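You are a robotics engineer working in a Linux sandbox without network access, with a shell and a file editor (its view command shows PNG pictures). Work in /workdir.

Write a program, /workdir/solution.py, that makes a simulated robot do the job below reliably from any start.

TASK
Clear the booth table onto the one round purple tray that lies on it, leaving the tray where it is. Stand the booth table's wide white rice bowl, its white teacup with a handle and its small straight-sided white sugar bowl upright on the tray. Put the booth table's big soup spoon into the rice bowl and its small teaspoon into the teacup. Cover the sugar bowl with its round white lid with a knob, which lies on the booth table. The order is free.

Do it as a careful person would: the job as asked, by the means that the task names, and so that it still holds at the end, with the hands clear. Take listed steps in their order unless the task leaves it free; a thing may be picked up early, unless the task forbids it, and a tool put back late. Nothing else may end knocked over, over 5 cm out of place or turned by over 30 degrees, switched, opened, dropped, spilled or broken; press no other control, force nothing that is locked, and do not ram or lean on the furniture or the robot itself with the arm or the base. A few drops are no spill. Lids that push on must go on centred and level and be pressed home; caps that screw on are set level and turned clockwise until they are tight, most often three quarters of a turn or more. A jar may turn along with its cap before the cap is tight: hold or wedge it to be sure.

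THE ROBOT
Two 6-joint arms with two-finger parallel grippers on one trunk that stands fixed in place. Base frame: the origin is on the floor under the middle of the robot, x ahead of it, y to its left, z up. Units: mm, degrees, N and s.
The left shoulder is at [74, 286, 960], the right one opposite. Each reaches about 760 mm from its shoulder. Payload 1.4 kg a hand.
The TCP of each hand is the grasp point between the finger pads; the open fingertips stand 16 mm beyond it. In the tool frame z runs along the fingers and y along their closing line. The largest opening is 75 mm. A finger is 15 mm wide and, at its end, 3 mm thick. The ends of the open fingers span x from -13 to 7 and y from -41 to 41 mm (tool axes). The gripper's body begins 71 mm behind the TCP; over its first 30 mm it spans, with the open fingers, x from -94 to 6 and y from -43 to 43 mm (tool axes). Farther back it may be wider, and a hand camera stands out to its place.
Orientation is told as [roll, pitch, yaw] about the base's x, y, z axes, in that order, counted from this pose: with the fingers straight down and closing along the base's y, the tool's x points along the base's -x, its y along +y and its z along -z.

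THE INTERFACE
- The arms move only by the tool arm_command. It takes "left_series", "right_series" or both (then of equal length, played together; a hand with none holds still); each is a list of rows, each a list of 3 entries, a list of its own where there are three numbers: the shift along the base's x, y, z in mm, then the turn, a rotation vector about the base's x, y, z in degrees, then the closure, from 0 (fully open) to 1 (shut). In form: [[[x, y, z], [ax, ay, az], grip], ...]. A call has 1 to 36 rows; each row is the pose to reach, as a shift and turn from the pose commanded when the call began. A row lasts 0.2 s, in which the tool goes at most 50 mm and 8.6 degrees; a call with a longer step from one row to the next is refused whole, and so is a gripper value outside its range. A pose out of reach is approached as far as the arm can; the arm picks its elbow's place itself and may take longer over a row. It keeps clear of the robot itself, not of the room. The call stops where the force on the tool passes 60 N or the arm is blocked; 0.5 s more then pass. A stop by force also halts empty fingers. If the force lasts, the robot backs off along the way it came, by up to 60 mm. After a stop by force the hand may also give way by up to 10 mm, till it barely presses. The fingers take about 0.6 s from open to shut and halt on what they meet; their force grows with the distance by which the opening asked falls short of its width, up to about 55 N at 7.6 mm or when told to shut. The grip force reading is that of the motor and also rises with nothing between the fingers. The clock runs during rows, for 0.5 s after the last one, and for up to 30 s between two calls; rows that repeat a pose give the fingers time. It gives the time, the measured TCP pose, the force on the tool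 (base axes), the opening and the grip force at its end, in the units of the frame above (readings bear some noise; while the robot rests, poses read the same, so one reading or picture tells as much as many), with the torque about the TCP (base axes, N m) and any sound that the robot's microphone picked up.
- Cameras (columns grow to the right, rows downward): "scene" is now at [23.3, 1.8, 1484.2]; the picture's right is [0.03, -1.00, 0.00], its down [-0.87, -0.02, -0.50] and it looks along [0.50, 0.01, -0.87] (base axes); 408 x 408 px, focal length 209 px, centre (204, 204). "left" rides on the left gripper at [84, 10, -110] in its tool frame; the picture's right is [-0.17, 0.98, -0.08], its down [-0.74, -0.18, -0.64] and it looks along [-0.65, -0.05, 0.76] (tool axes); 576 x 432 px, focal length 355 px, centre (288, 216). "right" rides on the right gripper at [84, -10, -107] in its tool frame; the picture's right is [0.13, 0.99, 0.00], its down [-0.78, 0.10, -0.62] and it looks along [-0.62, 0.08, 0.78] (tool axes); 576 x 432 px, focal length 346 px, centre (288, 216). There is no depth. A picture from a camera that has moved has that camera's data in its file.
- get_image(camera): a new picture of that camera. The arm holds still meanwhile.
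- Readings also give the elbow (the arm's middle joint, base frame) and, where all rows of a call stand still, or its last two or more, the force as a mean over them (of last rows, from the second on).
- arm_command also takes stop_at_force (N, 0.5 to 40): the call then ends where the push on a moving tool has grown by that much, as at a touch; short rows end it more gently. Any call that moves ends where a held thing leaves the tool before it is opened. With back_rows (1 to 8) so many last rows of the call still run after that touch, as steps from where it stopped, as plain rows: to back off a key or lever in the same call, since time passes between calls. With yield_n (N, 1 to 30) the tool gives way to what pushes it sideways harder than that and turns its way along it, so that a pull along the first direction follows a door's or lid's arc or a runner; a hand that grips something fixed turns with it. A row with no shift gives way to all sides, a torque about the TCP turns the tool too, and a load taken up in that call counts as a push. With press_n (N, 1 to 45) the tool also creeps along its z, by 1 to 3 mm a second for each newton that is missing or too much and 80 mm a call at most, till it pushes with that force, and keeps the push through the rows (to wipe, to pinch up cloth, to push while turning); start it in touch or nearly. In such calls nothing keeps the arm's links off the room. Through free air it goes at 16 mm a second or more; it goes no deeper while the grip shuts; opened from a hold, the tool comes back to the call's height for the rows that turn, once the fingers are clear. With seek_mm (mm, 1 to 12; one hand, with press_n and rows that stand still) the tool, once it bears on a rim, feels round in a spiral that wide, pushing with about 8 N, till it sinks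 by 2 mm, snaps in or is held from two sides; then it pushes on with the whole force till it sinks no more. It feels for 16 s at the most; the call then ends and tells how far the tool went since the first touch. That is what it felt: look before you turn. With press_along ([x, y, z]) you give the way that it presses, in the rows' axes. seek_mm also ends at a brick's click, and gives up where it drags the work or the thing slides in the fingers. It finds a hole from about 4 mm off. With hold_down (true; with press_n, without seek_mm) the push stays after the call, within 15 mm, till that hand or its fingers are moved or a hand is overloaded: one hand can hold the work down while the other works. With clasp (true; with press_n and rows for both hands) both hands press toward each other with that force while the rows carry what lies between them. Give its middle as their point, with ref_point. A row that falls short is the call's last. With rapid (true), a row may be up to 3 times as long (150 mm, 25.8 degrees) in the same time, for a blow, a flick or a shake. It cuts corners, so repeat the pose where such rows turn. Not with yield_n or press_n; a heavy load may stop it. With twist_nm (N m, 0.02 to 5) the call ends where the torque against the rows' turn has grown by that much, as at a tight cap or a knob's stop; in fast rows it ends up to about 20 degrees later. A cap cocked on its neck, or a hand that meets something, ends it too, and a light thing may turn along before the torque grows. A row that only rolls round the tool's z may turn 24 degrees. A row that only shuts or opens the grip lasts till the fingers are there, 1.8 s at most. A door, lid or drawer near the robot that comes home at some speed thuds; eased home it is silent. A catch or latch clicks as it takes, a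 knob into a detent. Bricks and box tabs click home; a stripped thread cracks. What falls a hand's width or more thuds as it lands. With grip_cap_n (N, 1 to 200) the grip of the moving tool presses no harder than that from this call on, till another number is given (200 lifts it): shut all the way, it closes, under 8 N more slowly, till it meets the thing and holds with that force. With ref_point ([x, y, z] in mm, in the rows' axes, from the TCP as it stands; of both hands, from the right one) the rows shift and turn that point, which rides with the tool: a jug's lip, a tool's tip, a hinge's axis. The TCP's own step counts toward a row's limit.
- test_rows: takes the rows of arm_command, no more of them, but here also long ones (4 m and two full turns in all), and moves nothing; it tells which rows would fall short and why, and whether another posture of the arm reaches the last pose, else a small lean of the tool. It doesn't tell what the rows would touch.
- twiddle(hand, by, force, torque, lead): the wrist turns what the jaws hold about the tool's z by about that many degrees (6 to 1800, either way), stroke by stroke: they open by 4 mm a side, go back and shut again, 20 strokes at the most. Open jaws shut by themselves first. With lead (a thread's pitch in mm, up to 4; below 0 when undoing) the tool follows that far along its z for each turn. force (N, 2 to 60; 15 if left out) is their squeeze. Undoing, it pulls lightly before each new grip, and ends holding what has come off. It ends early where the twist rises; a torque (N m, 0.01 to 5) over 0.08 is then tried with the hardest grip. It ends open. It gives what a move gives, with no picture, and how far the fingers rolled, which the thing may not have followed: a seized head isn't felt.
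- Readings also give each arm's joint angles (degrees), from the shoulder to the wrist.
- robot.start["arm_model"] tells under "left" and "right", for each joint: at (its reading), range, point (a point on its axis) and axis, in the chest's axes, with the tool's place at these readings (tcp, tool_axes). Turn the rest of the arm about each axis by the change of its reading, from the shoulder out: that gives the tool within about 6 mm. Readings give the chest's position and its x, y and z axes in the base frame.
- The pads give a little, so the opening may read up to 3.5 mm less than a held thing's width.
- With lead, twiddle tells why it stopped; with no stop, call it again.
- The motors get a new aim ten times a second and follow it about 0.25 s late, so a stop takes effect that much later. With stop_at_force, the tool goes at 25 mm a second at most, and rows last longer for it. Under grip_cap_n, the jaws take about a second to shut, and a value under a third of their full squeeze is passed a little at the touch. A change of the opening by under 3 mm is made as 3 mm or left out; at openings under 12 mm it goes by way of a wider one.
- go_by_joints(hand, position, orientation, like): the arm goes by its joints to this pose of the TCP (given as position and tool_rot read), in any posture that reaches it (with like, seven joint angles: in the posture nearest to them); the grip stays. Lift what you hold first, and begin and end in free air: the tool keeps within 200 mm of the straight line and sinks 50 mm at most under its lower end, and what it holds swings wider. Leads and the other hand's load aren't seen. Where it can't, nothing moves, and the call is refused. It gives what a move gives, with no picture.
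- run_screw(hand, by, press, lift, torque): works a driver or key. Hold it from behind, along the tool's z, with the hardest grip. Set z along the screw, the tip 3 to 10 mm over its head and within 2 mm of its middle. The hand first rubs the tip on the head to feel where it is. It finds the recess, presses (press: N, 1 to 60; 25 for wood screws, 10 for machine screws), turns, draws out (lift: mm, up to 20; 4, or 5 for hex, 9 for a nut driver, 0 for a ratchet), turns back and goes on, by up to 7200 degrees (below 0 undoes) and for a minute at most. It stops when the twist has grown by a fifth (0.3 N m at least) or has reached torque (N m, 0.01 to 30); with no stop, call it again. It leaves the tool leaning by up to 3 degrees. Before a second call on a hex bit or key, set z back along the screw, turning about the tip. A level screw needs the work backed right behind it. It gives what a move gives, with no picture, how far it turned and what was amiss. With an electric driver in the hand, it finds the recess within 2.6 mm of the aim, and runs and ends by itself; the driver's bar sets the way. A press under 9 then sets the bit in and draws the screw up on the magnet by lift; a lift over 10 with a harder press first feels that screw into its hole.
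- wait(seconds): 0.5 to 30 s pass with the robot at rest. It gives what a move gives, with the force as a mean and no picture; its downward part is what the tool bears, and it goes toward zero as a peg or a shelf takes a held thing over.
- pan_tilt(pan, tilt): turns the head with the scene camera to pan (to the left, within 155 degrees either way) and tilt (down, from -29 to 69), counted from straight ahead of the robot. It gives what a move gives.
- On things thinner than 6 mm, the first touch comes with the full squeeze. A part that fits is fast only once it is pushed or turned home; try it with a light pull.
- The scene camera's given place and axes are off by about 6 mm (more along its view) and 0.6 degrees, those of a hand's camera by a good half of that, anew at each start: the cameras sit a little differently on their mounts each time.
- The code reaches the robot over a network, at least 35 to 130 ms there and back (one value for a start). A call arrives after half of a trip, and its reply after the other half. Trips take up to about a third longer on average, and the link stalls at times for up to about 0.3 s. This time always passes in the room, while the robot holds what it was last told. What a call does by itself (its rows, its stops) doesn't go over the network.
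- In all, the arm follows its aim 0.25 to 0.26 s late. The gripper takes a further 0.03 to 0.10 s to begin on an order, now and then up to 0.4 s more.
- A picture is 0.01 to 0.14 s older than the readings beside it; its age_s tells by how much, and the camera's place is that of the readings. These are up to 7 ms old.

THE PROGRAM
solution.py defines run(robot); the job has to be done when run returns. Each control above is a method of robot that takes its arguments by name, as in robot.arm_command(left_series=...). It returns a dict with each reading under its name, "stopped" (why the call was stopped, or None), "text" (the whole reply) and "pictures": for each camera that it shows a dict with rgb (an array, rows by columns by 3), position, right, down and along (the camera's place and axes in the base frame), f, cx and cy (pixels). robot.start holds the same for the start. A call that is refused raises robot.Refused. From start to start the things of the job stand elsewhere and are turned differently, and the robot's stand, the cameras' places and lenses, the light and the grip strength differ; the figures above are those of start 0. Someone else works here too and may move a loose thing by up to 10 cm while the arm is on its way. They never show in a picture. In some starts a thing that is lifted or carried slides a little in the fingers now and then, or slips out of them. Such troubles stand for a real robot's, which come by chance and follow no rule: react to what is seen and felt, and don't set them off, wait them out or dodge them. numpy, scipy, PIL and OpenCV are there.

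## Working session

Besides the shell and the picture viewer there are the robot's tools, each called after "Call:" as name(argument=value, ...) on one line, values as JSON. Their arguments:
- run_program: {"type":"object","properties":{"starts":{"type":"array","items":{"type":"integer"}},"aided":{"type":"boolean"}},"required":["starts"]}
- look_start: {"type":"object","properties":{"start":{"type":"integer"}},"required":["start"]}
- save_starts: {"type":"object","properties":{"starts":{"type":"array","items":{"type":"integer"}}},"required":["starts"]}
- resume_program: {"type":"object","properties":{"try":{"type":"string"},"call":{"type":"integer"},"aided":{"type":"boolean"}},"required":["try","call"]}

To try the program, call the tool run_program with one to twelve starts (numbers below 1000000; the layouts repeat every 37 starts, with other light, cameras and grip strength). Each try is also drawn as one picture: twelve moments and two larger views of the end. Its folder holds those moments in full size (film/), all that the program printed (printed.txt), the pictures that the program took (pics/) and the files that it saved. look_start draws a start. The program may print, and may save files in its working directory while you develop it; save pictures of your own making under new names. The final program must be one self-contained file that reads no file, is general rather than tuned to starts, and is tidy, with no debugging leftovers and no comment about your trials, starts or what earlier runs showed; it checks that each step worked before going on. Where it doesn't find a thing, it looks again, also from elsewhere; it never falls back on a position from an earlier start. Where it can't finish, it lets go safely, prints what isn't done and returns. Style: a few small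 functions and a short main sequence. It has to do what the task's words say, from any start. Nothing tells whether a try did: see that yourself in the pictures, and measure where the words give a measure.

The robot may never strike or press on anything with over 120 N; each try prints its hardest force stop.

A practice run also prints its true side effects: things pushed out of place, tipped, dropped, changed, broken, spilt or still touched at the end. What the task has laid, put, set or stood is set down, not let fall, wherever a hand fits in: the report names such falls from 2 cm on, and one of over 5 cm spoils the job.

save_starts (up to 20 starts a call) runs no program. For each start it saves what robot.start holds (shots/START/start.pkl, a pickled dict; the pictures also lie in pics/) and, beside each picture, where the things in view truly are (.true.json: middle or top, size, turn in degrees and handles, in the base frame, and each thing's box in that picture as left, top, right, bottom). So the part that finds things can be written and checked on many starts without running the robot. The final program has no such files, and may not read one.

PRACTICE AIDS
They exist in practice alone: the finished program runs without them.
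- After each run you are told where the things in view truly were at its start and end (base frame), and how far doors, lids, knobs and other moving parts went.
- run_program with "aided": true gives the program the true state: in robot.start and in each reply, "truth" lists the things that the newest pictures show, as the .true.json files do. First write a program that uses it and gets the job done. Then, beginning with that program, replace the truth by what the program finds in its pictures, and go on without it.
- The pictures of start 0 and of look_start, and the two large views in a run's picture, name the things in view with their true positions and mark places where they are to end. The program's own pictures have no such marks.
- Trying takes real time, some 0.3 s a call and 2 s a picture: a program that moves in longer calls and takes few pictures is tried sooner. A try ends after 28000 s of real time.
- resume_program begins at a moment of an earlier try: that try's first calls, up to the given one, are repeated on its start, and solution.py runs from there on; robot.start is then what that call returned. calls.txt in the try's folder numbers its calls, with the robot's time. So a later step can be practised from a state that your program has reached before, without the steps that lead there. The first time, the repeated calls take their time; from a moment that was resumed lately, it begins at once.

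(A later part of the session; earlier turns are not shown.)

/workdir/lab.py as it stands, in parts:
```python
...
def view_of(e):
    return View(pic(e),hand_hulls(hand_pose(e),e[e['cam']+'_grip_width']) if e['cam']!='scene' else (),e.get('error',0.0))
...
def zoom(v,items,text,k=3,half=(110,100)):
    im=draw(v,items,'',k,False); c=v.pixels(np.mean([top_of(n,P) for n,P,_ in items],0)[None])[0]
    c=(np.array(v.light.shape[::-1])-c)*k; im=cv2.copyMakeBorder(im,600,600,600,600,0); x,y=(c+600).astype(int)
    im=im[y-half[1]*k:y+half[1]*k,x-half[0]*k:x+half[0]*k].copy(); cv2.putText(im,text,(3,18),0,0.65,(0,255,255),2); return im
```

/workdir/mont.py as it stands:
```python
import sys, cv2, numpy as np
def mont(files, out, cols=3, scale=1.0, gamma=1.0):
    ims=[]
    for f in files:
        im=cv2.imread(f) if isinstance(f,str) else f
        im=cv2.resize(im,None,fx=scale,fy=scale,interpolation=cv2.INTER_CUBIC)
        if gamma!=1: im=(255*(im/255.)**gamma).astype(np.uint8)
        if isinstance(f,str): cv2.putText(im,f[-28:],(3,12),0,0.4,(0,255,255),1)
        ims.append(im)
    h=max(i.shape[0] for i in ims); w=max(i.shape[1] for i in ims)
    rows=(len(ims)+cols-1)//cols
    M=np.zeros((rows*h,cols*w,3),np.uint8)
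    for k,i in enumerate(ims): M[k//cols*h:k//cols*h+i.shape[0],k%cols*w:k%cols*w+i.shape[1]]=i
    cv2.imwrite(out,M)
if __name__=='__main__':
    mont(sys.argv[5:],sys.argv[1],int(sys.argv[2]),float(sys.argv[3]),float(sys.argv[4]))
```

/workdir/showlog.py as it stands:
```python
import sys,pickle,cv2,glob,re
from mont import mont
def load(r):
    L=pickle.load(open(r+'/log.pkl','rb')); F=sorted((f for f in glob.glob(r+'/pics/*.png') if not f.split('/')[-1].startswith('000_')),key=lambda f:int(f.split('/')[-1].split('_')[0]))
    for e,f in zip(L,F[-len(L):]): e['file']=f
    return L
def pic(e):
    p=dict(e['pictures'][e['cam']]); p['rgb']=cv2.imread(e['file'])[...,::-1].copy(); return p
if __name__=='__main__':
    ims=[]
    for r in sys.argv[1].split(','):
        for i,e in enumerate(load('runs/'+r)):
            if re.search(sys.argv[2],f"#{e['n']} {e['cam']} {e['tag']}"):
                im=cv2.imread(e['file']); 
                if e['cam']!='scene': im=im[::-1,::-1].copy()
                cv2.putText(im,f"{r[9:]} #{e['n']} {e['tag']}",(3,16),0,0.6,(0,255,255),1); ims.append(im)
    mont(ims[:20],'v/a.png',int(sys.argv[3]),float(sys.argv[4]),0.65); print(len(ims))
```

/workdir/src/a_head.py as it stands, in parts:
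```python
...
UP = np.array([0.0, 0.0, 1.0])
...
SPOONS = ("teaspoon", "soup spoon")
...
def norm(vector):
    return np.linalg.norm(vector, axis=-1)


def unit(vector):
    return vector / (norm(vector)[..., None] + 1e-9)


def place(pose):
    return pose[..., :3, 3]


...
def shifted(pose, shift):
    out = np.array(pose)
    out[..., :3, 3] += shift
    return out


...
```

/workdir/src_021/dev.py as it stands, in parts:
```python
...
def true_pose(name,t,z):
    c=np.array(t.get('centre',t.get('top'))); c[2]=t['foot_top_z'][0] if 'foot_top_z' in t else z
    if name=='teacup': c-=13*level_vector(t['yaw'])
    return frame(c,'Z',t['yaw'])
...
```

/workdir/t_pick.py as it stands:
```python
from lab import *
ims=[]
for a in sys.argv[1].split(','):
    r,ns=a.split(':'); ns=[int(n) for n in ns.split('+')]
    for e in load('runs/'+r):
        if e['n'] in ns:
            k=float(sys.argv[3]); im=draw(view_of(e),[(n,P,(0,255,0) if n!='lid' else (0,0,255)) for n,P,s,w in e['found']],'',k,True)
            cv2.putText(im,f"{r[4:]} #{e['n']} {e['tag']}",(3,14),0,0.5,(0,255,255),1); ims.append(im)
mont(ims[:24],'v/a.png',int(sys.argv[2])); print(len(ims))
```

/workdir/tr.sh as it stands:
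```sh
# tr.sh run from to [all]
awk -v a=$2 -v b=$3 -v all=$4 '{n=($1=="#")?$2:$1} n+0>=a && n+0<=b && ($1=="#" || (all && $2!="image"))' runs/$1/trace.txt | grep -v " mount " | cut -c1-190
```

```bash
cd /workdir && bash tr.sh 022_start24 0 150; echo; bash tr.sh 022_start24 236 252 1; echo; bash tr.sh 022_start44 130 170 1
```

```text
# 4    head error [0. 0. 0.]
#   4 survey sugar bowl 0.77 [471.7  29.8 780.2] yaw 0 tilt [0. 0.] ([457.0, 26.0, 787.0], -59.0, 0, [754.0, 819.0])
#   4 survey teacup 0.72 [321.2 -74.8 778.7] yaw 0 tilt [0. 0.] ([304.0, -66.0, 785.0], 108.0, 0, [754.0, 816.0])
#   4 survey rice bowl 0.63 [ 491.2 -247.2  777.7] yaw 0 tilt [0. 0.] ([474.0, -250.0, 784.0], -81.0, 0, [754.0, 814.0])
#   4 survey lid 0.68 [ 637.  -362.3  765.7] yaw 0 tilt [0. 0.] ([619.0, -365.0, 773.0], 41.0, 0, [755.0, 791.0])
#   4 survey teaspoon 0.41 [427.7 146.9 754.7] yaw -45 tilt [0. 0.] ([404.0, 155.0, 761.0], 144.0, 0, [754.0, 768.0])
#   4 survey soup spoon 0.60 [622.7 176.9 756.7] yaw 36 tilt [0. 0.] ([607.0, 168.0, 763.0], 34.0, 0, [754.0, 773.0])
#   6 observe teacup 0.83 [301.6 -70.6 788. ] yaw 0 tilt [-0.6 -1.4] ([304.0, -66.0, 785.0], 108.0, 0, [754.0, 816.0])
#   6 handle teacup 0.80 [301.  -70.3 788. ] yaw 106 tilt [0. 0.] ([304.0, -66.0, 785.0], 108.0, 0, [754.0, 816.0])
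# 6 MOVE sugar bowl right 0.8  [15.  8. 35.] [15.  8. 35.]
#   8 observe tray 0.64 [ 780.2 -111.1  771.7] yaw -0 tilt [ 1.3 -0.7] ([777.0, -115.0, 768.0], 38.0, 0, [754.0, 783.0])
#   10 observe sugar bowl 0.81 [455.9  37.7 792.5] yaw -0 tilt [ 2.6 -0.9] ([457.0, 26.0, 787.0], -59.0, 0, [754.0, 819.0])
#   12 observe sugar bowl 0.65 [458.4  37.2 791.4] yaw -0 tilt [ 2.5 -0.6] ([457.0, 26.0, 787.0], -59.0, 0, [754.0, 819.0])
#   14 observe sugar bowl 0.60 [460.7  32.7 790. ] yaw -0 tilt [ 2.8 -0.3] ([457.0, 26.0, 787.0], -59.0, 0, [754.0, 819.0])
#   18 gripped 7.1 sugar bowl 0.00 [460.1  31.7 791.1] yaw 0 tilt [-0.2 -0. ] ([459.0, 27.0, 788.0], -56.0, 4, [753.0, 824.0])
#   21 held sugar bowl 0.52 [ 648.4 -137.9  830.8] yaw -0 tilt [-0.8  0.4] ([646.0, -138.0, 827.0], -56.0, 3, [791.0, 863.0])
#   30 down sugar bowl 0.00 [ 664.8 -137.4  793.6] yaw -0 tilt [ 1.1 -0.1] ([662.0, -136.0, 791.0], -56.0, 1, [758.0, 825.0])
# 36    head error [-16.3   6.5  12.3]
#   36 survey sugar bowl 0.77 [ 670.7 -127.2  790. ] yaw 0 tilt [0. 0.] ([662.0, -137.0, 791.0], -55.0, 0, [758.0, 823.0])
#   36 survey teacup 0.73 [306.  -68.5 788.5] yaw 0 tilt [0. 0.] ([304.0, -66.0, 785.0], 108.0, 0, [754.0, 816.0])
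#   36 survey rice bowl 0.63 [ 476.7 -241.3  787.5] yaw 0 tilt [0. 0.] ([474.0, -250.0, 784.0], -81.0, 0, [754.0, 814.0])
# 36 Trouble: there is no room within reach on the tray
# 41    head error [-16.3   6.5  12.3]
#   41 survey sugar bowl 0.77 [ 669.3 -127.   791.6] yaw 0 tilt [0. 0.] ([662.0, -137.0, 791.0], -55.0, 0, [758.0, 823.0])
#   41 survey teacup 0.73 [305.3 -68.3 790.1] yaw 0 tilt [0. 0.] ([304.0, -66.0, 785.0], 108.0, 0, [754.0, 816.0])
#   41 survey rice bowl 0.63 [ 475.6 -240.9  789.1] yaw 0 tilt [0. 0.] ([474.0, -250.0, 784.0], -81.0, 0, [754.0, 814.0])
# 41 MOVE rice bowl right 2.7  [-30.  11.  48.] [-30.  11.  48.]
#   43 observe tray 0.56 [ 782.6 -105.6  772.3] yaw -0 tilt [ 0.5 -0.7] ([777.0, -115.0, 768.0], 38.0, 0, [754.0, 783.0])
#   45 observe rice bowl 0.77 [ 477.2 -244.8  788.2] yaw -0 tilt [ 2.1 -0. ] ([474.0, -250.0, 784.0], -81.0, 0, [754.0, 814.0])
#   47 observe rice bowl 0.58 [ 478.7 -244.3  787.8] yaw -0 tilt [ 0.4 -0.6] ([474.0, -250.0, 784.0], -81.0, 0, [754.0, 814.0])
#   49 observe rice bowl 0.55 [ 479.3 -249.3  786.7] yaw -0 tilt [ 0.4 -1. ] ([474.0, -250.0, 784.0], -81.0, 0, [754.0, 814.0])
#   52 gripped 9.7 rice bowl 0.00 [ 478.1 -249.5  784.1] yaw 0 tilt [-0.   0.2] ([478.0, -249.0, 784.0], -83.0, 0, [754.0, 815.0])
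#   55 held rice bowl 0.48 [ 748.2 -230.3  819.9] yaw 0 tilt [-0.7  0.9] ([746.0, -229.0, 811.0], -83.0, 5, [776.0, 847.0])
#   63 down rice bowl 0.00 [ 773.3 -230.   792.2] yaw -0 tilt [ 0.4 -2.8] ([773.0, -228.0, 789.0], -84.0, 2, [756.0, 822.0])
# 69    head error [-16.3   6.5  12.3]
#   69 survey sugar bowl 0.77 [ 670.8 -127.1  789.6] yaw 0 tilt [0. 0.] ([662.0, -137.0, 791.0], -55.0, 0, [758.0, 823.0])
#   69 survey teacup 0.73 [306.1 -68.5 788.1] yaw 0 tilt [0. 0.] ([304.0, -66.0, 785.0], 108.0, 0, [754.0, 816.0])
#   69 survey rice bowl 0.59 [ 788.  -220.6  787.1] yaw 0 tilt [0. 0.] ([774.0, -228.0, 788.0], -86.0, 0, [758.0, 818.0])
# 69 Trouble: there is no room within reach on the tray
# 74    head error [-16.3   6.5  12.3]
#   74 survey sugar bowl 0.79 [ 666.9 -126.4  793.5] yaw 0 tilt [0. 0.] ([662.0, -137.0, 791.0], -55.0, 0, [758.0, 823.0])
#   74 survey teacup 0.72 [304.6 -68.3 792. ] yaw 0 tilt [0. 0.] ([304.0, -66.0, 785.0], 108.0, 0, [754.0, 816.0])
#   74 survey rice bowl 0.59 [ 783.6 -219.4  791. ] yaw 0 tilt [0. 0.] ([774.0, -228.0, 788.0], -86.0, 0, [758.0, 818.0])
# 74 MOVE teacup right 2.8  [106.5  -7.   48. ] [45. -7. 48.]
#   76 observe tray 0.59 [ 773.  -117.2  775.1] yaw 0 tilt [1.5 1. ] ([777.0, -115.0, 768.0], 38.0, 0, [754.0, 783.0])
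#   78 observe teacup 0.79 [305.4 -65.9 789.2] yaw 107 tilt [2.5 0.1] ([304.0, -66.0, 785.0], 108.0, 0, [754.0, 816.0])
#   78 handle teacup 0.53 [305.5 -67.2 789.1] yaw 33 tilt [0. 0.] ([304.0, -66.0, 785.0], 108.0, 0, [754.0, 816.0])
# 78 Trouble: the teacup has moved
# 84    head error [-16.3   6.5  12.3]
#   84 survey sugar bowl 0.77 [ 671.1 -127.3  789. ] yaw 0 tilt [0. 0.] ([662.0, -137.0, 791.0], -55.0, 0, [758.0, 823.0])
#   84 survey teacup 0.73 [306.3 -68.6 787.5] yaw 0 tilt [0. 0.] ([304.0, -66.0, 785.0], 108.0, 0, [754.0, 816.0])
#   84 survey rice bowl 0.59 [ 789.  -220.9  786.5] yaw 0 tilt [0. 0.] ([774.0, -228.0, 788.0], -86.0, 0, [758.0, 818.0])
# 84 Trouble: there is no room within reach on the tray
# 89    head error [-16.3   6.5  12.3]
#   89 survey sugar bowl 0.79 [ 666.9 -126.2  793.5] yaw 0 tilt [0. 0.] ([662.0, -137.0, 791.0], -55.0, 0, [758.0, 823.0])
#   89 survey teacup 0.72 [304.6 -68.3 792. ] yaw 0 tilt [0. 0.] ([304.0, -66.0, 785.0], 108.0, 0, [754.0, 816.0])
#   89 survey rice bowl 0.58 [ 783.6 -219.6  791. ] yaw 0 tilt [0. 0.] ([774.0, -228.0, 788.0], -86.0, 0, [758.0, 818.0])
# 89 MOVE teacup right 2.9  [108.  -7.  48.] [45. -7. 48.]
#   91 observe tray 0.59 [ 775.9 -112.7  773. ] yaw 0 tilt [1.3 0.5] ([777.0, -115.0, 768.0], 38.0, 0, [754.0, 783.0])
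#   93 observe teacup 0.84 [303.3 -69.2 789.9] yaw 33 tilt [ 0.2 -1.5] ([304.0, -66.0, 785.0], 108.0, 0, [754.0, 816.0])
#   93 handle teacup 0.74 [302.5 -69.3 789.9] yaw 106 tilt [0. 0.] ([304.0, -66.0, 785.0], 108.0, 0, [754.0, 816.0])
# 93 Trouble: the teacup has moved
# 99    head error [-16.3   6.5  12.3]
#   99 survey sugar bowl 0.78 [ 670.1 -127.   790.3] yaw 0 tilt [0. 0.] ([662.0, -137.0, 791.0], -55.0, 0, [758.0, 823.0])
#   99 survey teacup 0.74 [305.8 -68.5 788.8] yaw 0 tilt [0. 0.] ([304.0, -66.0, 785.0], 108.0, 0, [754.0, 816.0])
#   99 survey rice bowl 0.60 [ 787.4 -220.5  787.8] yaw 0 tilt [0. 0.] ([774.0, -228.0, 788.0], -86.0, 0, [758.0, 818.0])
# 99 Trouble: there is no room within reach on the tray
# 104    head error [-16.3   6.5  12.3]
#   104 survey sugar bowl 0.79 [ 668.9 -126.6  791.8] yaw 0 tilt [0. 0.] ([662.0, -137.0, 791.0], -55.0, 0, [758.0, 823.0])
#   104 survey teacup 0.73 [305.3 -68.3 790.3] yaw 0 tilt [0. 0.] ([304.0, -66.0, 785.0], 108.0, 0, [754.0, 816.0])
#   104 survey rice bowl 0.58 [ 785.7 -220.1  789.3] yaw 0 tilt [0. 0.] ([774.0, -228.0, 788.0], -86.0, 0, [758.0, 818.0])
# 104 MOVE teacup left inf  [ 16.5  -7.  -25. ] [-90.  -7. -25.]
# 104 Trouble: no hand can move the teacup
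# 109    head error [-16.3   6.5  12.3]
#   109 survey sugar bowl 0.78 [ 669.5 -126.8  790.9] yaw 0 tilt [0. 0.] ([662.0, -137.0, 791.0], -55.0, 0, [758.0, 823.0])
#   109 survey teacup 0.73 [305.6 -68.4 789.4] yaw 0 tilt [0. 0.] ([304.0, -66.0, 785.0], 108.0, 0, [754.0, 816.0])
#   109 survey rice bowl 0.59 [ 786.7 -220.3  788.4] yaw 0 tilt [0. 0.] ([774.0, -228.0, 788.0], -86.0, 0, [758.0, 818.0])
# 109 Trouble: there is no room within reach on the tray
# 114    head error [-16.3   6.5  12.3]
#   114 survey sugar bowl 0.78 [ 671.5 -127.1  789.1] yaw 0 tilt [0. 0.] ([662.0, -137.0, 791.0], -55.0, 0, [758.0, 823.0])
#   114 survey teacup 0.73 [306.4 -68.6 787.6] yaw 0 tilt [0. 0.] ([304.0, -66.0, 785.0], 108.0, 0, [754.0, 816.0])
#   114 survey rice bowl 0.60 [ 788.8 -220.9  786.6] yaw 0 tilt [0. 0.] ([774.0, -228.0, 788.0], -86.0, 0, [758.0, 818.0])
# 114 Trouble: there is no room within reach on the tray
# 119    head error [-16.3   6.5  12.3]
#   119 survey sugar bowl 0.78 [ 668.7 -126.6  791.7] yaw 0 tilt [0. 0.] ([662.0, -137.0, 791.0], -55.0, 0, [758.0, 823.0])
#   119 survey teacup 0.73 [305.3 -68.5 790.2] yaw 0 tilt [0. 0.] ([304.0, -66.0, 785.0], 108.0, 0, [754.0, 816.0])
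#   119 survey rice bowl 0.60 [ 785.8 -220.1  789.2] yaw 0 tilt [0. 0.] ([774.0, -228.0, 788.0], -86.0, 0, [758.0, 818.0])
# 119 MOVE teacup right 2.9  [-43.5  -7.   48. ] [45. -7. 48.]
#   121 observe tray 0.59 [ 773.  -118.2  774.6] yaw 0 tilt [1.5 1. ] ([777.0, -115.0, 768.0], 38.0, 0, [754.0, 783.0])
#   123 observe teacup 0.77 [303.6 -64.3 787.9] yaw 106 tilt [2.1 1.3] ([304.0, -66.0, 785.0], 108.0, 0, [754.0, 816.0])
#   123 handle teacup 0.81 [304.2 -65.3 787.8] yaw 106 tilt [0. 0.] ([304.0, -66.0, 785.0], 108.0, 0, [754.0, 816.0])
#   125 observe teacup 0.31 [293.  -55.1 787.9] yaw 107 tilt [-0.9  0.7] ([304.0, -66.0, 785.0], 108.0, 0, [754.0, 816.0])
# 125 Trouble: the teacup is not where it should be
# 131    head error [-16.3   6.5  12.3]
#   131 survey sugar bowl 0.79 [ 665.  -125.9  795.6] yaw 0 tilt [0. 0.] ([662.0, -137.0, 791.0], -55.0, 0, [758.0, 823.0])
#   131 survey teacup 0.72 [303.7 -68.  794.1] yaw 0 tilt [0. 0.] ([304.0, -66.0, 785.0], 108.0, 0, [754.0, 816.0])
#   131 survey rice bowl 0.57 [ 781.1 -218.7  793.1] yaw 0 tilt [0. 0.] ([774.0, -228.0, 788.0], -86.0, 0, [758.0, 818.0])
# 131 MOVE teacup right 2.7  [106.5  -7.   48. ] [45. -7. 48.]
#   133 observe tray 0.59 [ 776.8 -112.7  772.1] yaw 0 tilt [1.1 0.5] ([777.0, -115.0, 768.0], 38.0, 0, [754.0, 783.0])
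#   135 observe teacup 0.81 [302.7 -66.9 787.5] yaw 107 tilt [1.9 0.3] ([304.0, -66.0, 785.0], 108.0, 0, [754.0, 816.0])
#   135 handle teacup 0.77 [302.9 -67.9 787.4] yaw 106 tilt [0. 0.] ([304.0, -66.0, 785.0], 108.0, 0, [754.0, 816.0])
#   137 observe teacup 0.76 [309.4 -71.4 791. ] yaw 107 tilt [ 1.8 -0.4] ([304.0, -66.0, 785.0], 108.0, 0, [754.0, 816.0])
#   139 observe teacup 0.64 [306.6 -68.2 790.2] yaw 107 tilt [2.1 0.1] ([304.0, -66.0, 785.0], 108.0, 0, [754.0, 816.0])
#   141 gripped 5.9 teacup 0.00 [306.7 -67.8 788.7] yaw 107 tilt [0.3 0. ] ([302.0, -67.0, 785.0], 106.0, 1, [754.0, 817.0])
#   144 held teacup 0.62 [677.4 -19.8 827.3] yaw 46 tilt [1.3 1.4] ([682.0, -13.0, 820.0], 44.0, 2, [786.0, 854.0])

236 521.5 r 24 [ 327.6  758.4 -187.3] [515.1, 110.4, 898.8] [23.2, -28.5, 3.6] F [-9.1, -7.6, -1.0] w 75.0 0.0 
#   237 observe soup spoon 0.48 [611.5 179.6 758.6] yaw 35 tilt [-0.7  1.1] ([607.0, 168.0, 763.0], 34.0, 0, [754.0, 773.0])
238 526.2 r 5 [ 29.3  16.9 -98.3] [544.8, 129.7, 803.1] [18.8, -36.8, 23.0] F [-2.4, -1.4, 0.5] w 36.0 0.0 
#   239 observe soup spoon 0.52 [609.8 175.5 763.2] yaw 35 tilt [-0.6  0.8] ([607.0, 168.0, 763.0], 34.0, 0, [754.0, 773.0])
240 528.9 r 5 [  2.5  -3.6 -24.6] [544.5, 126.6, 782.5] [18.8, -36.1, 23.3] F [2.3, 2.8, 4.1] w 35.8 0.0 
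241 530.0 r 3 [-0.1 -0.  -4. ] [544.5, 126.4, 782.2] [19.2, -36.1, 23.2] F [-0.2, 0.2, 3.9] w 35.8 0.0 
# 241    touch [-38.8 -30.8  20.8]
242 531.9 r 7 [-14.8  -8.4  41.6] [529.3, 114.4, 799.2] [18.6, -36.5, 23.7] F [7.8, 5.7, -1.6] w 36.0 0.1 
243 533.1 r 3 [ 0.2 -0.2 -4.1] [529.6, 114.0, 797.1] [18.6, -36.7, 23.3] F [5.4, 4.5, -0.6] w 36.0 0.0 
244 534.6 r 5 [ -4.5  -2.1 -20.4] [528.0, 114.1, 790.9] [18.9, -36.4, 23.4] F [-10.3, -8.6, 2.0] w 36.0 0.0 
245 535.8 r 3 [ 2.1 -1.4 -3.7] [529.9, 113.8, 787.1] [18.6, -36.6, 23.3] F [-4.8, -3.2, 1.7] w 36.0 0.1 
246 536.9 r 3 [-2.1  1.3 -4.3] [529.2, 115.1, 785.8] [19.0, -36.7, 23.2] F [-1.0, -1.4, 1.3] w 36.0 0.1 
247 538.0 r 3 [ 1.3 -1.5 -4.2] [529.8, 114.2, 782.3] [19.0, -36.6, 23.2] F [0.3, 0.4, 2.4] w 36.0 0.1 
248 539.2 r 3 [-0.7  0.8 -4.2] [528.7, 115.4, 781.9] [18.8, -36.6, 23.5] F [-0.7, -0.1, 3.5] w 35.8 0.1 
249 540.3 r 3 [ 1.7 -1.9 -4. ] [529.8, 114.1, 781.5] [18.9, -36.6, 23.2] F [-1.9, -1.4, 5.7] w 35.8 0.0 
# 249    touch [ 1.3  1.  -0.7]
250 541.7 r 3 [0. 0. 0.] [530.1, 113.6, 777.5] [18.9, -36.8, 23.0] F [-2.3, -2.1, 4.0] w 0.0 44.4 
#   250 gripped 0.0 soup spoon 0.00 [583.5 151.6 774. ] yaw 35 tilt [12.6  8.3] ([607.0, 168.0, 763.0], 34.0, 0, [754.0, 773.0])
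# 250 Trouble: the fingers missed the soup spoon
251 543.0 r 4 [ 1.2  3.  14.9] [530.8, 115.0, 780.2] [19.0, -37.0, 23.1] F [-6.1, -3.7, 1.9] w 0.0 44.3 
252 544.8 r 3 [0. 0. 0.] [530.8, 115.3, 780.6] [19.0, -37.0, 23.1] F [0.9, 0.7, 0.6] w 16.0 0.1 

# 131    head error [-5.3 13.2 32.6]
#   131 survey teacup 0.76 [623.6   5.9 794.4] yaw 0 tilt [0. 0.] ([612.0, -6.0, 791.0], -167.0, 0, [760.0, 822.0])
#   131 survey rice bowl 0.68 [ 750.  -215.   793.4] yaw 0 tilt [0. 0.] ([742.0, -218.0, 790.0], 19.0, 0, [760.0, 820.0])
132 279.8 l 28 [ 340.9 -488.7 -156.2] [569.6, 141.8, 914.8] [-1.1, 29.3, -135.1] F [11.9, -6.7, 0.2] w 74.7 0.0 
#   133 observe teaspoon 0.47 [612.9 154.4 774.3] yaw 29 tilt [-0.3  0.5] ([214.0, 74.0, 763.0], 30.0, 0, [756.0, 770.0])
134 293.2 l 25 [-304.7  -33.    -2.7] [266.3, 107.2, 918.9] [12.1, 29.3, 50.5] F [3.5, -2.0, -0.6] w 74.7 0.0 
#   135 observe teaspoon 0.64 [208.8  81.3 756.9] yaw 29 tilt [ 0.6 -1. ] ([214.0, 74.0, 763.0], 30.0, 0, [756.0, 770.0])
# 135 MOVE teaspoon left 5.2 RELAY [ 29.3   0.  -28. ] [ 60.  -0. -28.]
136 301.6 l 5 [ -5.8   2.7 -10.8] [262.7, 111.0, 911.0] [0.6, 29.8, 30.8] F [1.8, 0.1, 1.6] w 74.7 0.0 
#   137 observe teaspoon 0.64 [208.   79.9 765.9] yaw 29 tilt [ 0.  -0.1] ([214.0, 74.0, 763.0], 30.0, 0, [756.0, 770.0])
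138 309.8 l 6 [ -48.4  -32.2 -102.1] [214.4, 76.7, 809.4] [-0.3, 27.5, 28.4] F [-0.8, -0.6, 1.8] w 35.6 0.0 
#   139 observe teaspoon 0.09 [205.   60.4 760.7] yaw 41 tilt [-0.1  0.1] ([236.0, 24.0, 763.0], 33.0, 13, [753.0, 774.0])
# 139 Trouble: the teaspoon is not where it should be
140 312.3 l 3 [ 1.  -0.7  1. ] [213.8, 76.9, 808.7] [-0.1, 27.6, 28.4] F [-1.8, 1.3, -0.1] w 35.6 0.1 
141 313.7 l 3 [0. 0. 0.] [213.8, 76.8, 808.7] [-0.1, 27.6, 28.4] F [-0.2, 0.1, -0.6] w 51.8 0.0 
142 315.5 l 6 [ 2.1 -1.4 34.5] [214.7, 76.1, 841.0] [-0.4, 27.5, 28.2] F [0.7, -0.5, -1.7] w 51.8 0.0 
143 320.0 l 19 [ 14.9 553.2 236.4] [231.6, 627.2, 1073.8] [0.1, -28.4, 62.6] F [0.3, -1.7, -2.3] w 51.8 0.0 
# 145    head error [-5.3 13.2 32.6]
#   145 survey teacup 0.75 [626.2   5.9 791.4] yaw 0 tilt [0. 0.] ([612.0, -6.0, 791.0], -167.0, 0, [760.0, 822.0])
#   145 survey rice bowl 0.68 [ 753.4 -215.6  790.4] yaw 0 tilt [0. 0.] ([742.0, -218.0, 790.0], 19.0, 0, [760.0, 820.0])
146 327.1 l 17 [  17.7 -526.  -158.5] [252.1, 102.9, 921.5] [10.6, 19.0, 78.6] F [5.2, 0.6, 0.7] w 74.7 0.2 
#   147 observe teaspoon 0.65 [231.6  28.7 754.8] yaw 34 tilt [ 1.  -1.3] ([236.0, 24.0, 763.0], 33.0, 13, [753.0, 774.0])
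# 147 MOVE teaspoon right 4.8 RELAY [ 33.7   0.  -28. ] [ 90.  -0. -28.]
148 338.4 l 17 [-17.7 526.  158.5] [231.3, 626.5, 1075.8] [0.1, -29.1, 62.8] F [3.2, 2.3, 1.8] w 74.7 0.1 
149 343.7 r 23 [ 126.6  687.3 -167.6] [224.7, 5.4, 917.0] [10.2, 8.9, 46.6] F [-0.3, -2.4, -0.4] w 75.0 0.0 
#   150 observe teaspoon 0.53 [224.4  34.9 767.4] yaw 36 tilt [-0.4  0.6] ([236.0, 24.0, 763.0], 33.0, 13, [753.0, 774.0])
151 353.4 r 16 [  -2.3   14.6 -102.7] [198.0, -29.0, 874.1] [-0.1, 27.6, 36.1] F [-1.2, -2.3, 1.3] w 36.0 0.1 ["right hand out of reach, approached as far as the arm can: row 14 (row 14: the
# 152    stayed [0.8 0.3 0.3]
# 152 Trouble: the right arm stopped: it fell short
153 355.4 r 3 [0.8 0.3 0.3] [198.8, -28.7, 874.4] [-0.1, 27.5, 36.1] F [-0.3, -0.8, 0.5] w 36.0 0.0 
154 356.8 r 3 [0. 0. 0.] [198.8, -28.7, 874.4] [-0.1, 27.4, 36.1] F [0.1, -0.2, 0.0] w 51.8 0.1 
155 358.8 r 7 [-10.7 -24.5  34. ] [187.6, -50.8, 904.4] [0.0, 27.6, 36.0] F [1.5, 3.4, -0.3] w 51.8 0.0 
156 363.9 r 22 [ -94.6 -630.3  171.6] [94.9, -683.4, 1075.1] [-0.3, -29.0, -85.1] F [1.1, -5.4, 3.0] w 51.8 0.0 
# 158    head error [-5.3 13.2 32.6]
#   158 survey teacup 0.76 [625.3   6.  792.6] yaw 0 tilt [0. 0.] ([612.0, -6.0, 791.0], -167.0, 0, [760.0, 822.0])
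#   158 survey rice bowl 0.68 [ 752.1 -215.3  791.6] yaw 0 tilt [0. 0.] ([742.0, -218.0, 790.0], 19.0, 0, [760.0, 820.0])
159 372.2 r 23 [ 159.5  702.9 -155.1] [253.5, 17.7, 921.6] [-0.4, 29.6, -60.1] F [3.6, 0.8, -0.7] w 75.0 0.0 
#   160 observe teaspoon 0.63 [229.3  36.6 768.8] yaw 35 tilt [ 0.1 -0.1] ([236.0, 24.0, 763.0], 33.0, 13, [753.0, 774.0])
# 160 MOVE teaspoon left 5.4 RELAY [-144.6    0.    38. ] [-90.   0.  38.]
161 384.2 r 23 [-159.5 -702.9  155.1] [93.8, -684.6, 1076.8] [-0.5, -29.5, -84.9] F [1.8, -5.7, 3.8] w 75.0 0.1 
162 390.7 l 29 [  19.1 -577.3 -148.7] [249.9, 50.2, 929.7] [-0.3, -0.4, -149.6] F [3.5, -2.6, 0.5] w 74.7 0.1 
#   163 observe teaspoon 0.60 [240.6  23.7 760.2] yaw 34 tilt [ 1.  -1.3] ([236.0, 24.0, 763.0], 33.0, 13, [753.0, 774.0])
164 399.1 l 7 [  -8.7  -26.8 -133.1] [241.9, 23.4, 802.4] [0.4, -37.2, -146.7] F [-2.0, 0.5, 2.1] w 35.6 0.0 
#   165 observe teaspoon 0.49 [229.9  20.4 759.9] yaw 35 tilt [ 1.  -1.5] ([236.0, 24.0, 763.0], 33.0, 13, [753.0, 774.0])
166 402.1 l 5 [-14.4  -1.7 -20.5] [230.3, 22.8, 780.5] [-0.1, -37.8, -146.2] F [0.4, 0.3, 1.0] w 35.6 0.0 
167 403.3 l 3 [ 4.2 -3.7 -1.8] [231.2, 21.8, 777.0] [-0.5, -38.0, -145.9] F [-0.7, 1.9, 0.8] w 35.6 0.0 
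168 404.5 l 3 [-4.1  3.9 -6.1] [230.5, 22.2, 773.3] [-0.2, -37.9, -146.0] F [-0.4, 0.7, 3.1] w 35.6 0.1 
169 405.7 l 3 [ 4.1 -3.7 -2. ] [230.8, 22.0, 772.1] [-0.6, -38.1, -145.6] F [-2.3, 3.3, 2.6] w 35.6 0.0 
170 406.9 l 3 [-3.6  4.  -6.2] [231.1, 22.0, 771.8] [-0.5, -38.1, -145.7] F [-0.8, 1.6, 8.4] w 35.6 0.0 
```

View /workdir/runs/022_start24/film.png

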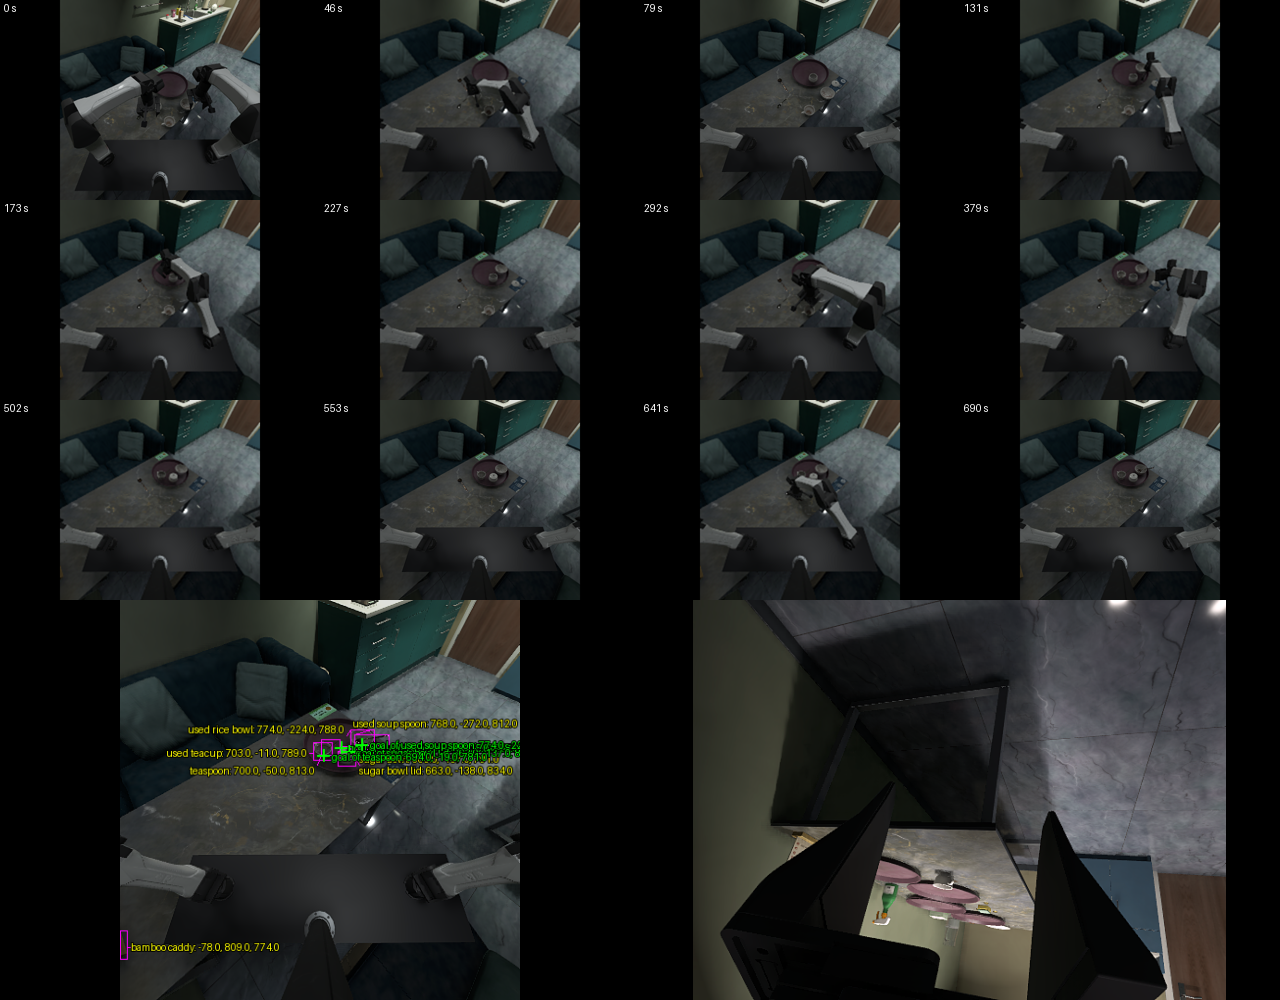

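```bash
cd /workdir && bash tr.sh 022_start24 232 236; bash tr.sh 022_start24 253 290 1 | cut -c1-150; grep "mount right" runs/022_start24/trace.txt | tail -1; python3 t_pick.py 022_start24:78+125+237+239+261+263 3 1
```

```text
# 232    head error [-16.3   6.5  12.3]
#   232 survey rice bowl 0.59 [ 788.2 -220.8  787.1] yaw 0 tilt [0. 0.] ([774.0, -228.0, 788.0], -86.0, 0, [758.0, 818.0])
#   234 observe soup spoon 0.63 [600.6 162.3 767.7] yaw 32 tilt [-0.1  0.1] ([607.0, 168.0, 763.0], 34.0, 0, [754.0, 773.0])
# 234 MOVE soup spoon right 7.6  [31.8 15.  38. ] [104.8 -45.2 -16.5]
253 546.7 r 7 [ 4.1  3.2 45.1] [531.5, 115.4, 810.0] [18.9, -36.9, 23.2] F [1.8, 0.5, -1.6] w 16.0 0.1 
254 552.4 r 25 [-347.7 -764.5  257.4] [187.7, -647.9, 1073.9] [0.2, -29.3, -70.0] F [0.4, 0.2, -3.3] w 16.0 0.0 
# 256    head error [-16.3   6.5  12.3]
#   256 survey rice bowl 0.56 [ 782.6 -219.1  791.9] yaw 0 tilt [0. 0.] ([774.0, -228.0, 788.0], -86.0, 0, [758.0, 818.0])
257 558.7 l 17 [ 400.5 -436.8 -158.3] [587.7, 213.5, 916.1] [-10.0, 19.1, 101.6] F [13.5, 0.8, 1.1] w 75.0 0.0 
#   258 observe soup spoon 0.62 [600.5 162.  766.3] yaw 32 tilt [ 0.3 -0.5] ([607.0, 168.0, 763.0], 34.0, 0, [754.0, 773.0])
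# 258 MOVE soup spoon left 8.2 RELAY [31.8  0.  20. ] [60.  0. 20.]
259 564.9 l 10 [-29.  -38.2   0.8] [557.7, 175.9, 914.4] [-19.0, 0.7, 45.8] F [-1.4, 0.8, -1.5] w 75.0 0.1 
#   260 observe soup spoon 0.55 [600.6 163.7 762.9] yaw 32 tilt [ 0.4 -0.6] ([607.0, 168.0, 763.0], 34.0, 0, [754.0, 773.0])
261 569.9 l 6 [   1.6  -34.3 -121.3] [561.8, 138.9, 808.1] [-0.8, -20.3, 32.1] F [3.0, -1.2, 1.1] w 36.0 0.0 
#   262 observe soup spoon 0.44 [606.6 171.  756.9] yaw 32 tilt [ 0.5 -0.9] ([607.0, 168.0, 763.0], 34.0, 0, [754.0, 773.0])
263 572.8 l 5 [ -1.3   7.5 -23.7] [558.9, 143.6, 783.0] [0.1, -20.0, 31.8] F [-0.3, -0.3, 0.3] w 36.0 0.1 
264 573.9 l 3 [ 1.7 -4.8 -0.5] [561.2, 141.4, 781.0] [-0.1, -20.2, 31.5] F [-2.4, 0.0, 0.7] w 36.0 0.1 
265 575.1 l 3 [-2.4  1.6 -7.1] [559.6, 142.2, 775.9] [-0.1, -20.0, 31.8] F [3.0, -1.6, 1.2] w 36.0 0.1 
266 576.2 l 3 [ 3.2 -0.8 -1.2] [561.5, 141.9, 773.1] [-0.2, -20.2, 31.5] F [-1.9, 1.2, 0.3] w 36.0 0.0 
267 577.4 l 3 [-3.6  0.7 -7.2] [559.9, 141.8, 769.0] [-0.1, -20.2, 31.5] F [-1.9, 1.0, 1.9] w 36.0 0.2 
268 578.5 l 3 [ 3.3 -0.4 -0.5] [560.3, 142.1, 768.8] [0.0, -20.1, 31.6] F [-7.8, 1.9, 1.3] w 36.0 0.9 
269 579.6 l 3 [-3.2  1.  -7.5] [560.3, 142.4, 768.7] [0.1, -20.0, 31.6] F [-0.7, -0.1, 3.8] w 36.0 0.4 
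# 269    touch [-0.4 -0.2  0.5]
270 581.0 l 3 [0. 0. 0.] [557.4, 146.4, 768.4] [1.3, -20.2, 31.3] F [0.5, -0.5, 4.1] w 9.9 58.2 
#   270 gripped 9.9 soup spoon 0.00 [598.4 171.9 762.2] yaw 32 tilt [1.1 0.5] ([605.0, 171.0, 763.0], 32.0, 3, [753.0, 774.0])
271 583.1 l 8 [ 4.   1.7 49.4] [555.5, 145.3, 790.0] [1.3, -19.6, 31.4] F [1.6, -1.2, -1.7] w 9.9 58.3 
272 585.6 l 9 [-128.6 -138.9    5.2] [432.3, 8.2, 800.4] [1.1, -20.0, 59.7] F [1.8, -0.9, -1.1] w 9.9 58.0 
273 586.7 l 3 [ 1.6 -1.8  1.2] [431.7, 7.0, 800.8] [0.5, -20.0, 59.9] F [3.0, -1.7, -0.4] w 9.9 58.1 
274 588.3 l 5 [ -3.6   3.  -26.7] [430.2, 7.4, 785.1] [0.7, -20.2, 59.8] F [-4.1, 3.9, -0.2] w 9.9 58.2 
275 589.6 l 3 [ 3.1 -0.8  3. ] [433.7, 6.9, 785.0] [0.1, -19.9, 60.1] F [-3.4, 1.8, 0.4] w 9.9 57.9 
276 591.0 l 4 [ -3.4   0.7 -11. ] [430.8, 6.2, 777.8] [0.5, -20.0, 59.7] F [-1.1, 1.5, -0.1] w 9.9 58.0 
277 592.1 l 3 [3.4 1.  1. ] [432.4, 7.3, 774.7] [0.0, -20.0, 60.0] F [2.5, -2.5, -0.1] w 9.9 57.7 
278 593.2 l 3 [-1.6 -1.3 -5.8] [431.2, 6.8, 773.2] [0.3, -20.1, 59.8] F [-3.7, 4.0, 0.5] w 9.9 58.1 
279 594.4 l 3 [ 2.2 -0.9 -4.6] [436.2, 6.0, 772.4] [-0.5, -20.3, 60.3] F [0.4, -1.9, 1.3] w 9.9 57.9 
280 595.5 l 3 [-5.3  0.1 -6.8] [436.2, 6.3, 770.2] [-0.8, -20.9, 60.1] F [-0.2, -0.7, 4.2] w 9.9 57.9 
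281 596.7 l 3 [ 1.2  1.5 -4. ] [437.1, 7.1, 769.4] [-0.9, -21.0, 60.2] F [-2.2, 1.9, 3.9] w 9.9 57.9 
282 597.8 l 3 [-0.4 -0.4 -4. ] [437.1, 7.1, 769.3] [-0.9, -21.0, 60.2] F [1.1, -1.3, 6.4] w 9.9 58.2 
#   282 down soup spoon 0.00 [461.4  48.9 763.8] yaw 60 tilt [ 0.4 -1.2] ([466.0, 50.0, 764.0], 60.0, 1, [754.0, 774.0])
283 599.4 l 5 [ 7.1 -0.  18.8] [437.4, 6.8, 770.3] [-1.0, -21.2, 60.2] F [1.4, -2.3, 0.0] w 9.9 58.3 
284 600.7 l 3 [0. 0. 0.] [441.2, 5.3, 770.7] [-2.1, -21.2, 60.6] F [0.5, 0.4, 1.0] w 25.9 0.0 
285 602.8 l 8 [ 5.7 -4.5 50.2] [440.3, 4.8, 810.6] [-1.8, -20.9, 60.6] F [1.5, -1.6, -2.4] w 26.0 0.0 
286 607.7 l 21 [-256.3  645.1  260.5] [187.3, 649.1, 1074.5] [0.1, -29.5, 69.9] F [1.5, 1.9, -0.6] w 26.0 0.2 
# 288    head error [-16.3   6.5  12.3]
#   288 survey rice bowl 0.58 [ 785.8 -220.   789.2] yaw 0 tilt [0. 0.] ([774.0, -228.0, 788.0], -86.0, 0, [758.0, 818.0])
289 616.1 l 28 [ 237.8 -610.4 -158.3] [424.6, 38.1, 921.6] [0.2, 19.6, -134.3] F [-0.1, -0.1, 0.2] w 75.0 0.0 
#   290 observe soup spoon 0.66 [460.8  56.4 760.2] yaw 58 tilt [ 0.3 -0.2] ([466.0, 49.0, 763.0], 60.0, 0, [754.0, 773.0])
# 290 MOVE soup spoon right 3.3  [58.1  0.  10. ] [119.8 -45.2 -44.5]
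# 324 mount right [-3.  1.  3.]
4
```

View /workdir/v/a.png

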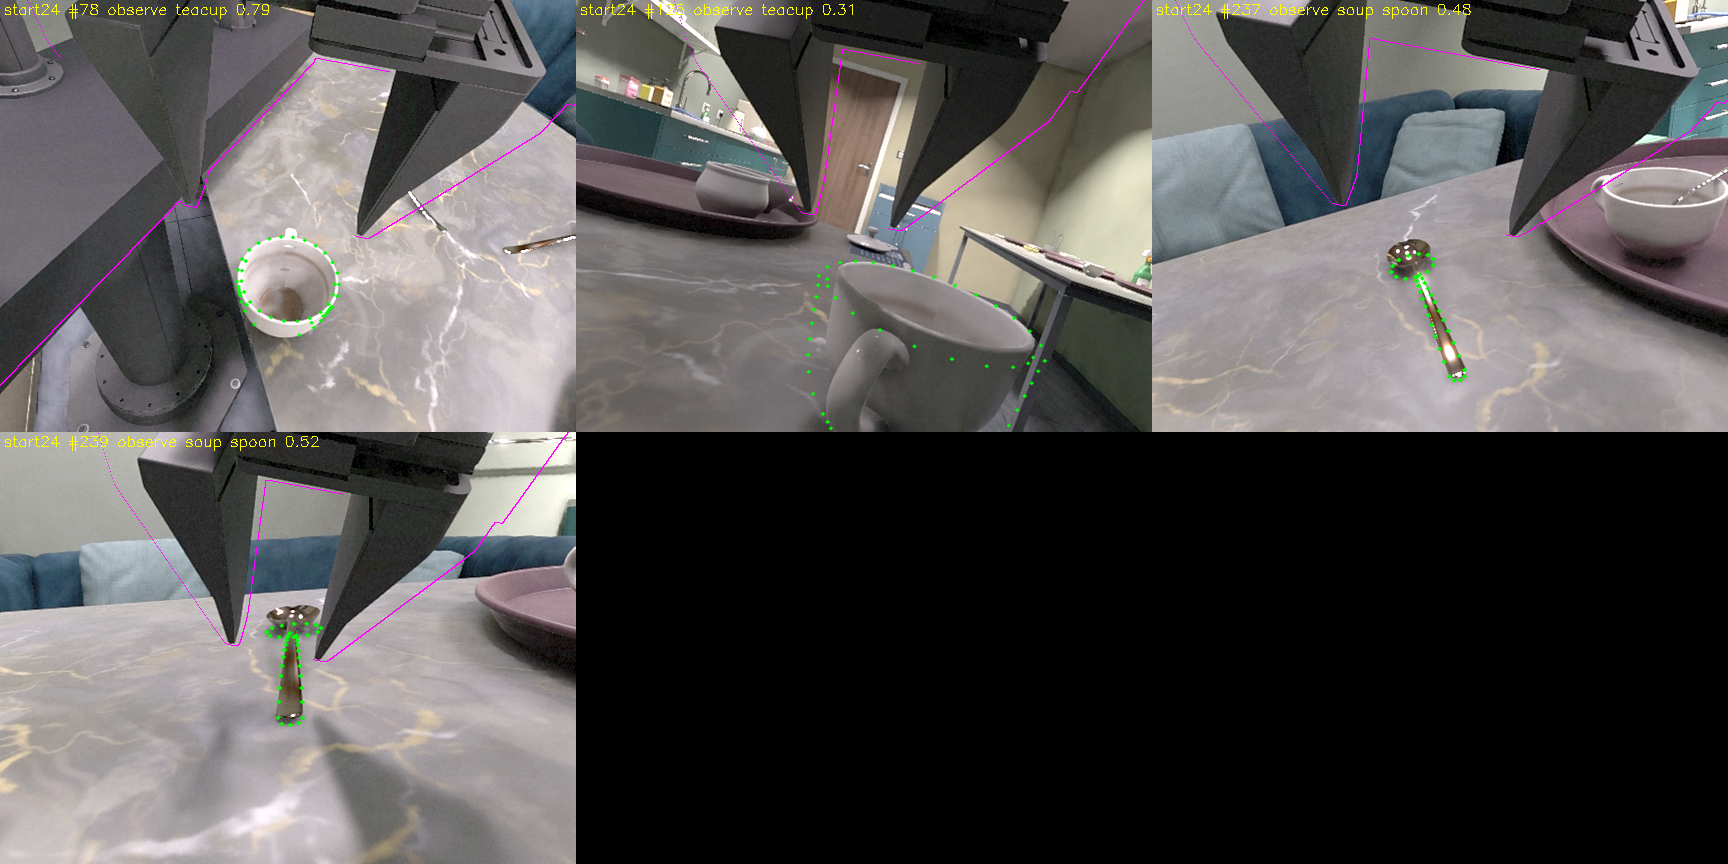

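```bash
cd /workdir && cat > t_side.py <<'EOF'
from lab import *
ims=[]
for r in sorted(glob.glob('runs/02[012]*')):
    for e in load(r):
        if e['cam']=='scene': continue
        p=e['pictures'][e['cam']]; eye=np.array(p['position'])
        for n in SPOONS:
            t=e['T'].get(n)
            if not t or t['centre'][2]>790 or t['tilt']>2: continue
            P=true_pose(n,t,0); d=place(P)-eye; u=unit(d)
            if norm(d)<330 and u[2]>-0.62 and abs(u@P[:3,0])<0.6 and u@np.array(p['along'])>0.82:
                ims.append((norm(d)*(0.3-u[2]),e,n,P))
out=[]
for _,e,n,P in sorted(ims,key=lambda a:a[0])[:8]:
    v=view_of(e); out.append(zoom(v,[(n,shifted(P,-14*UP),(0,255,0))],n,3,(130,55)))
mont(out,'v/a.png',2); print(len(ims))
EOF
python3 t_side.py
```

```text
7
```

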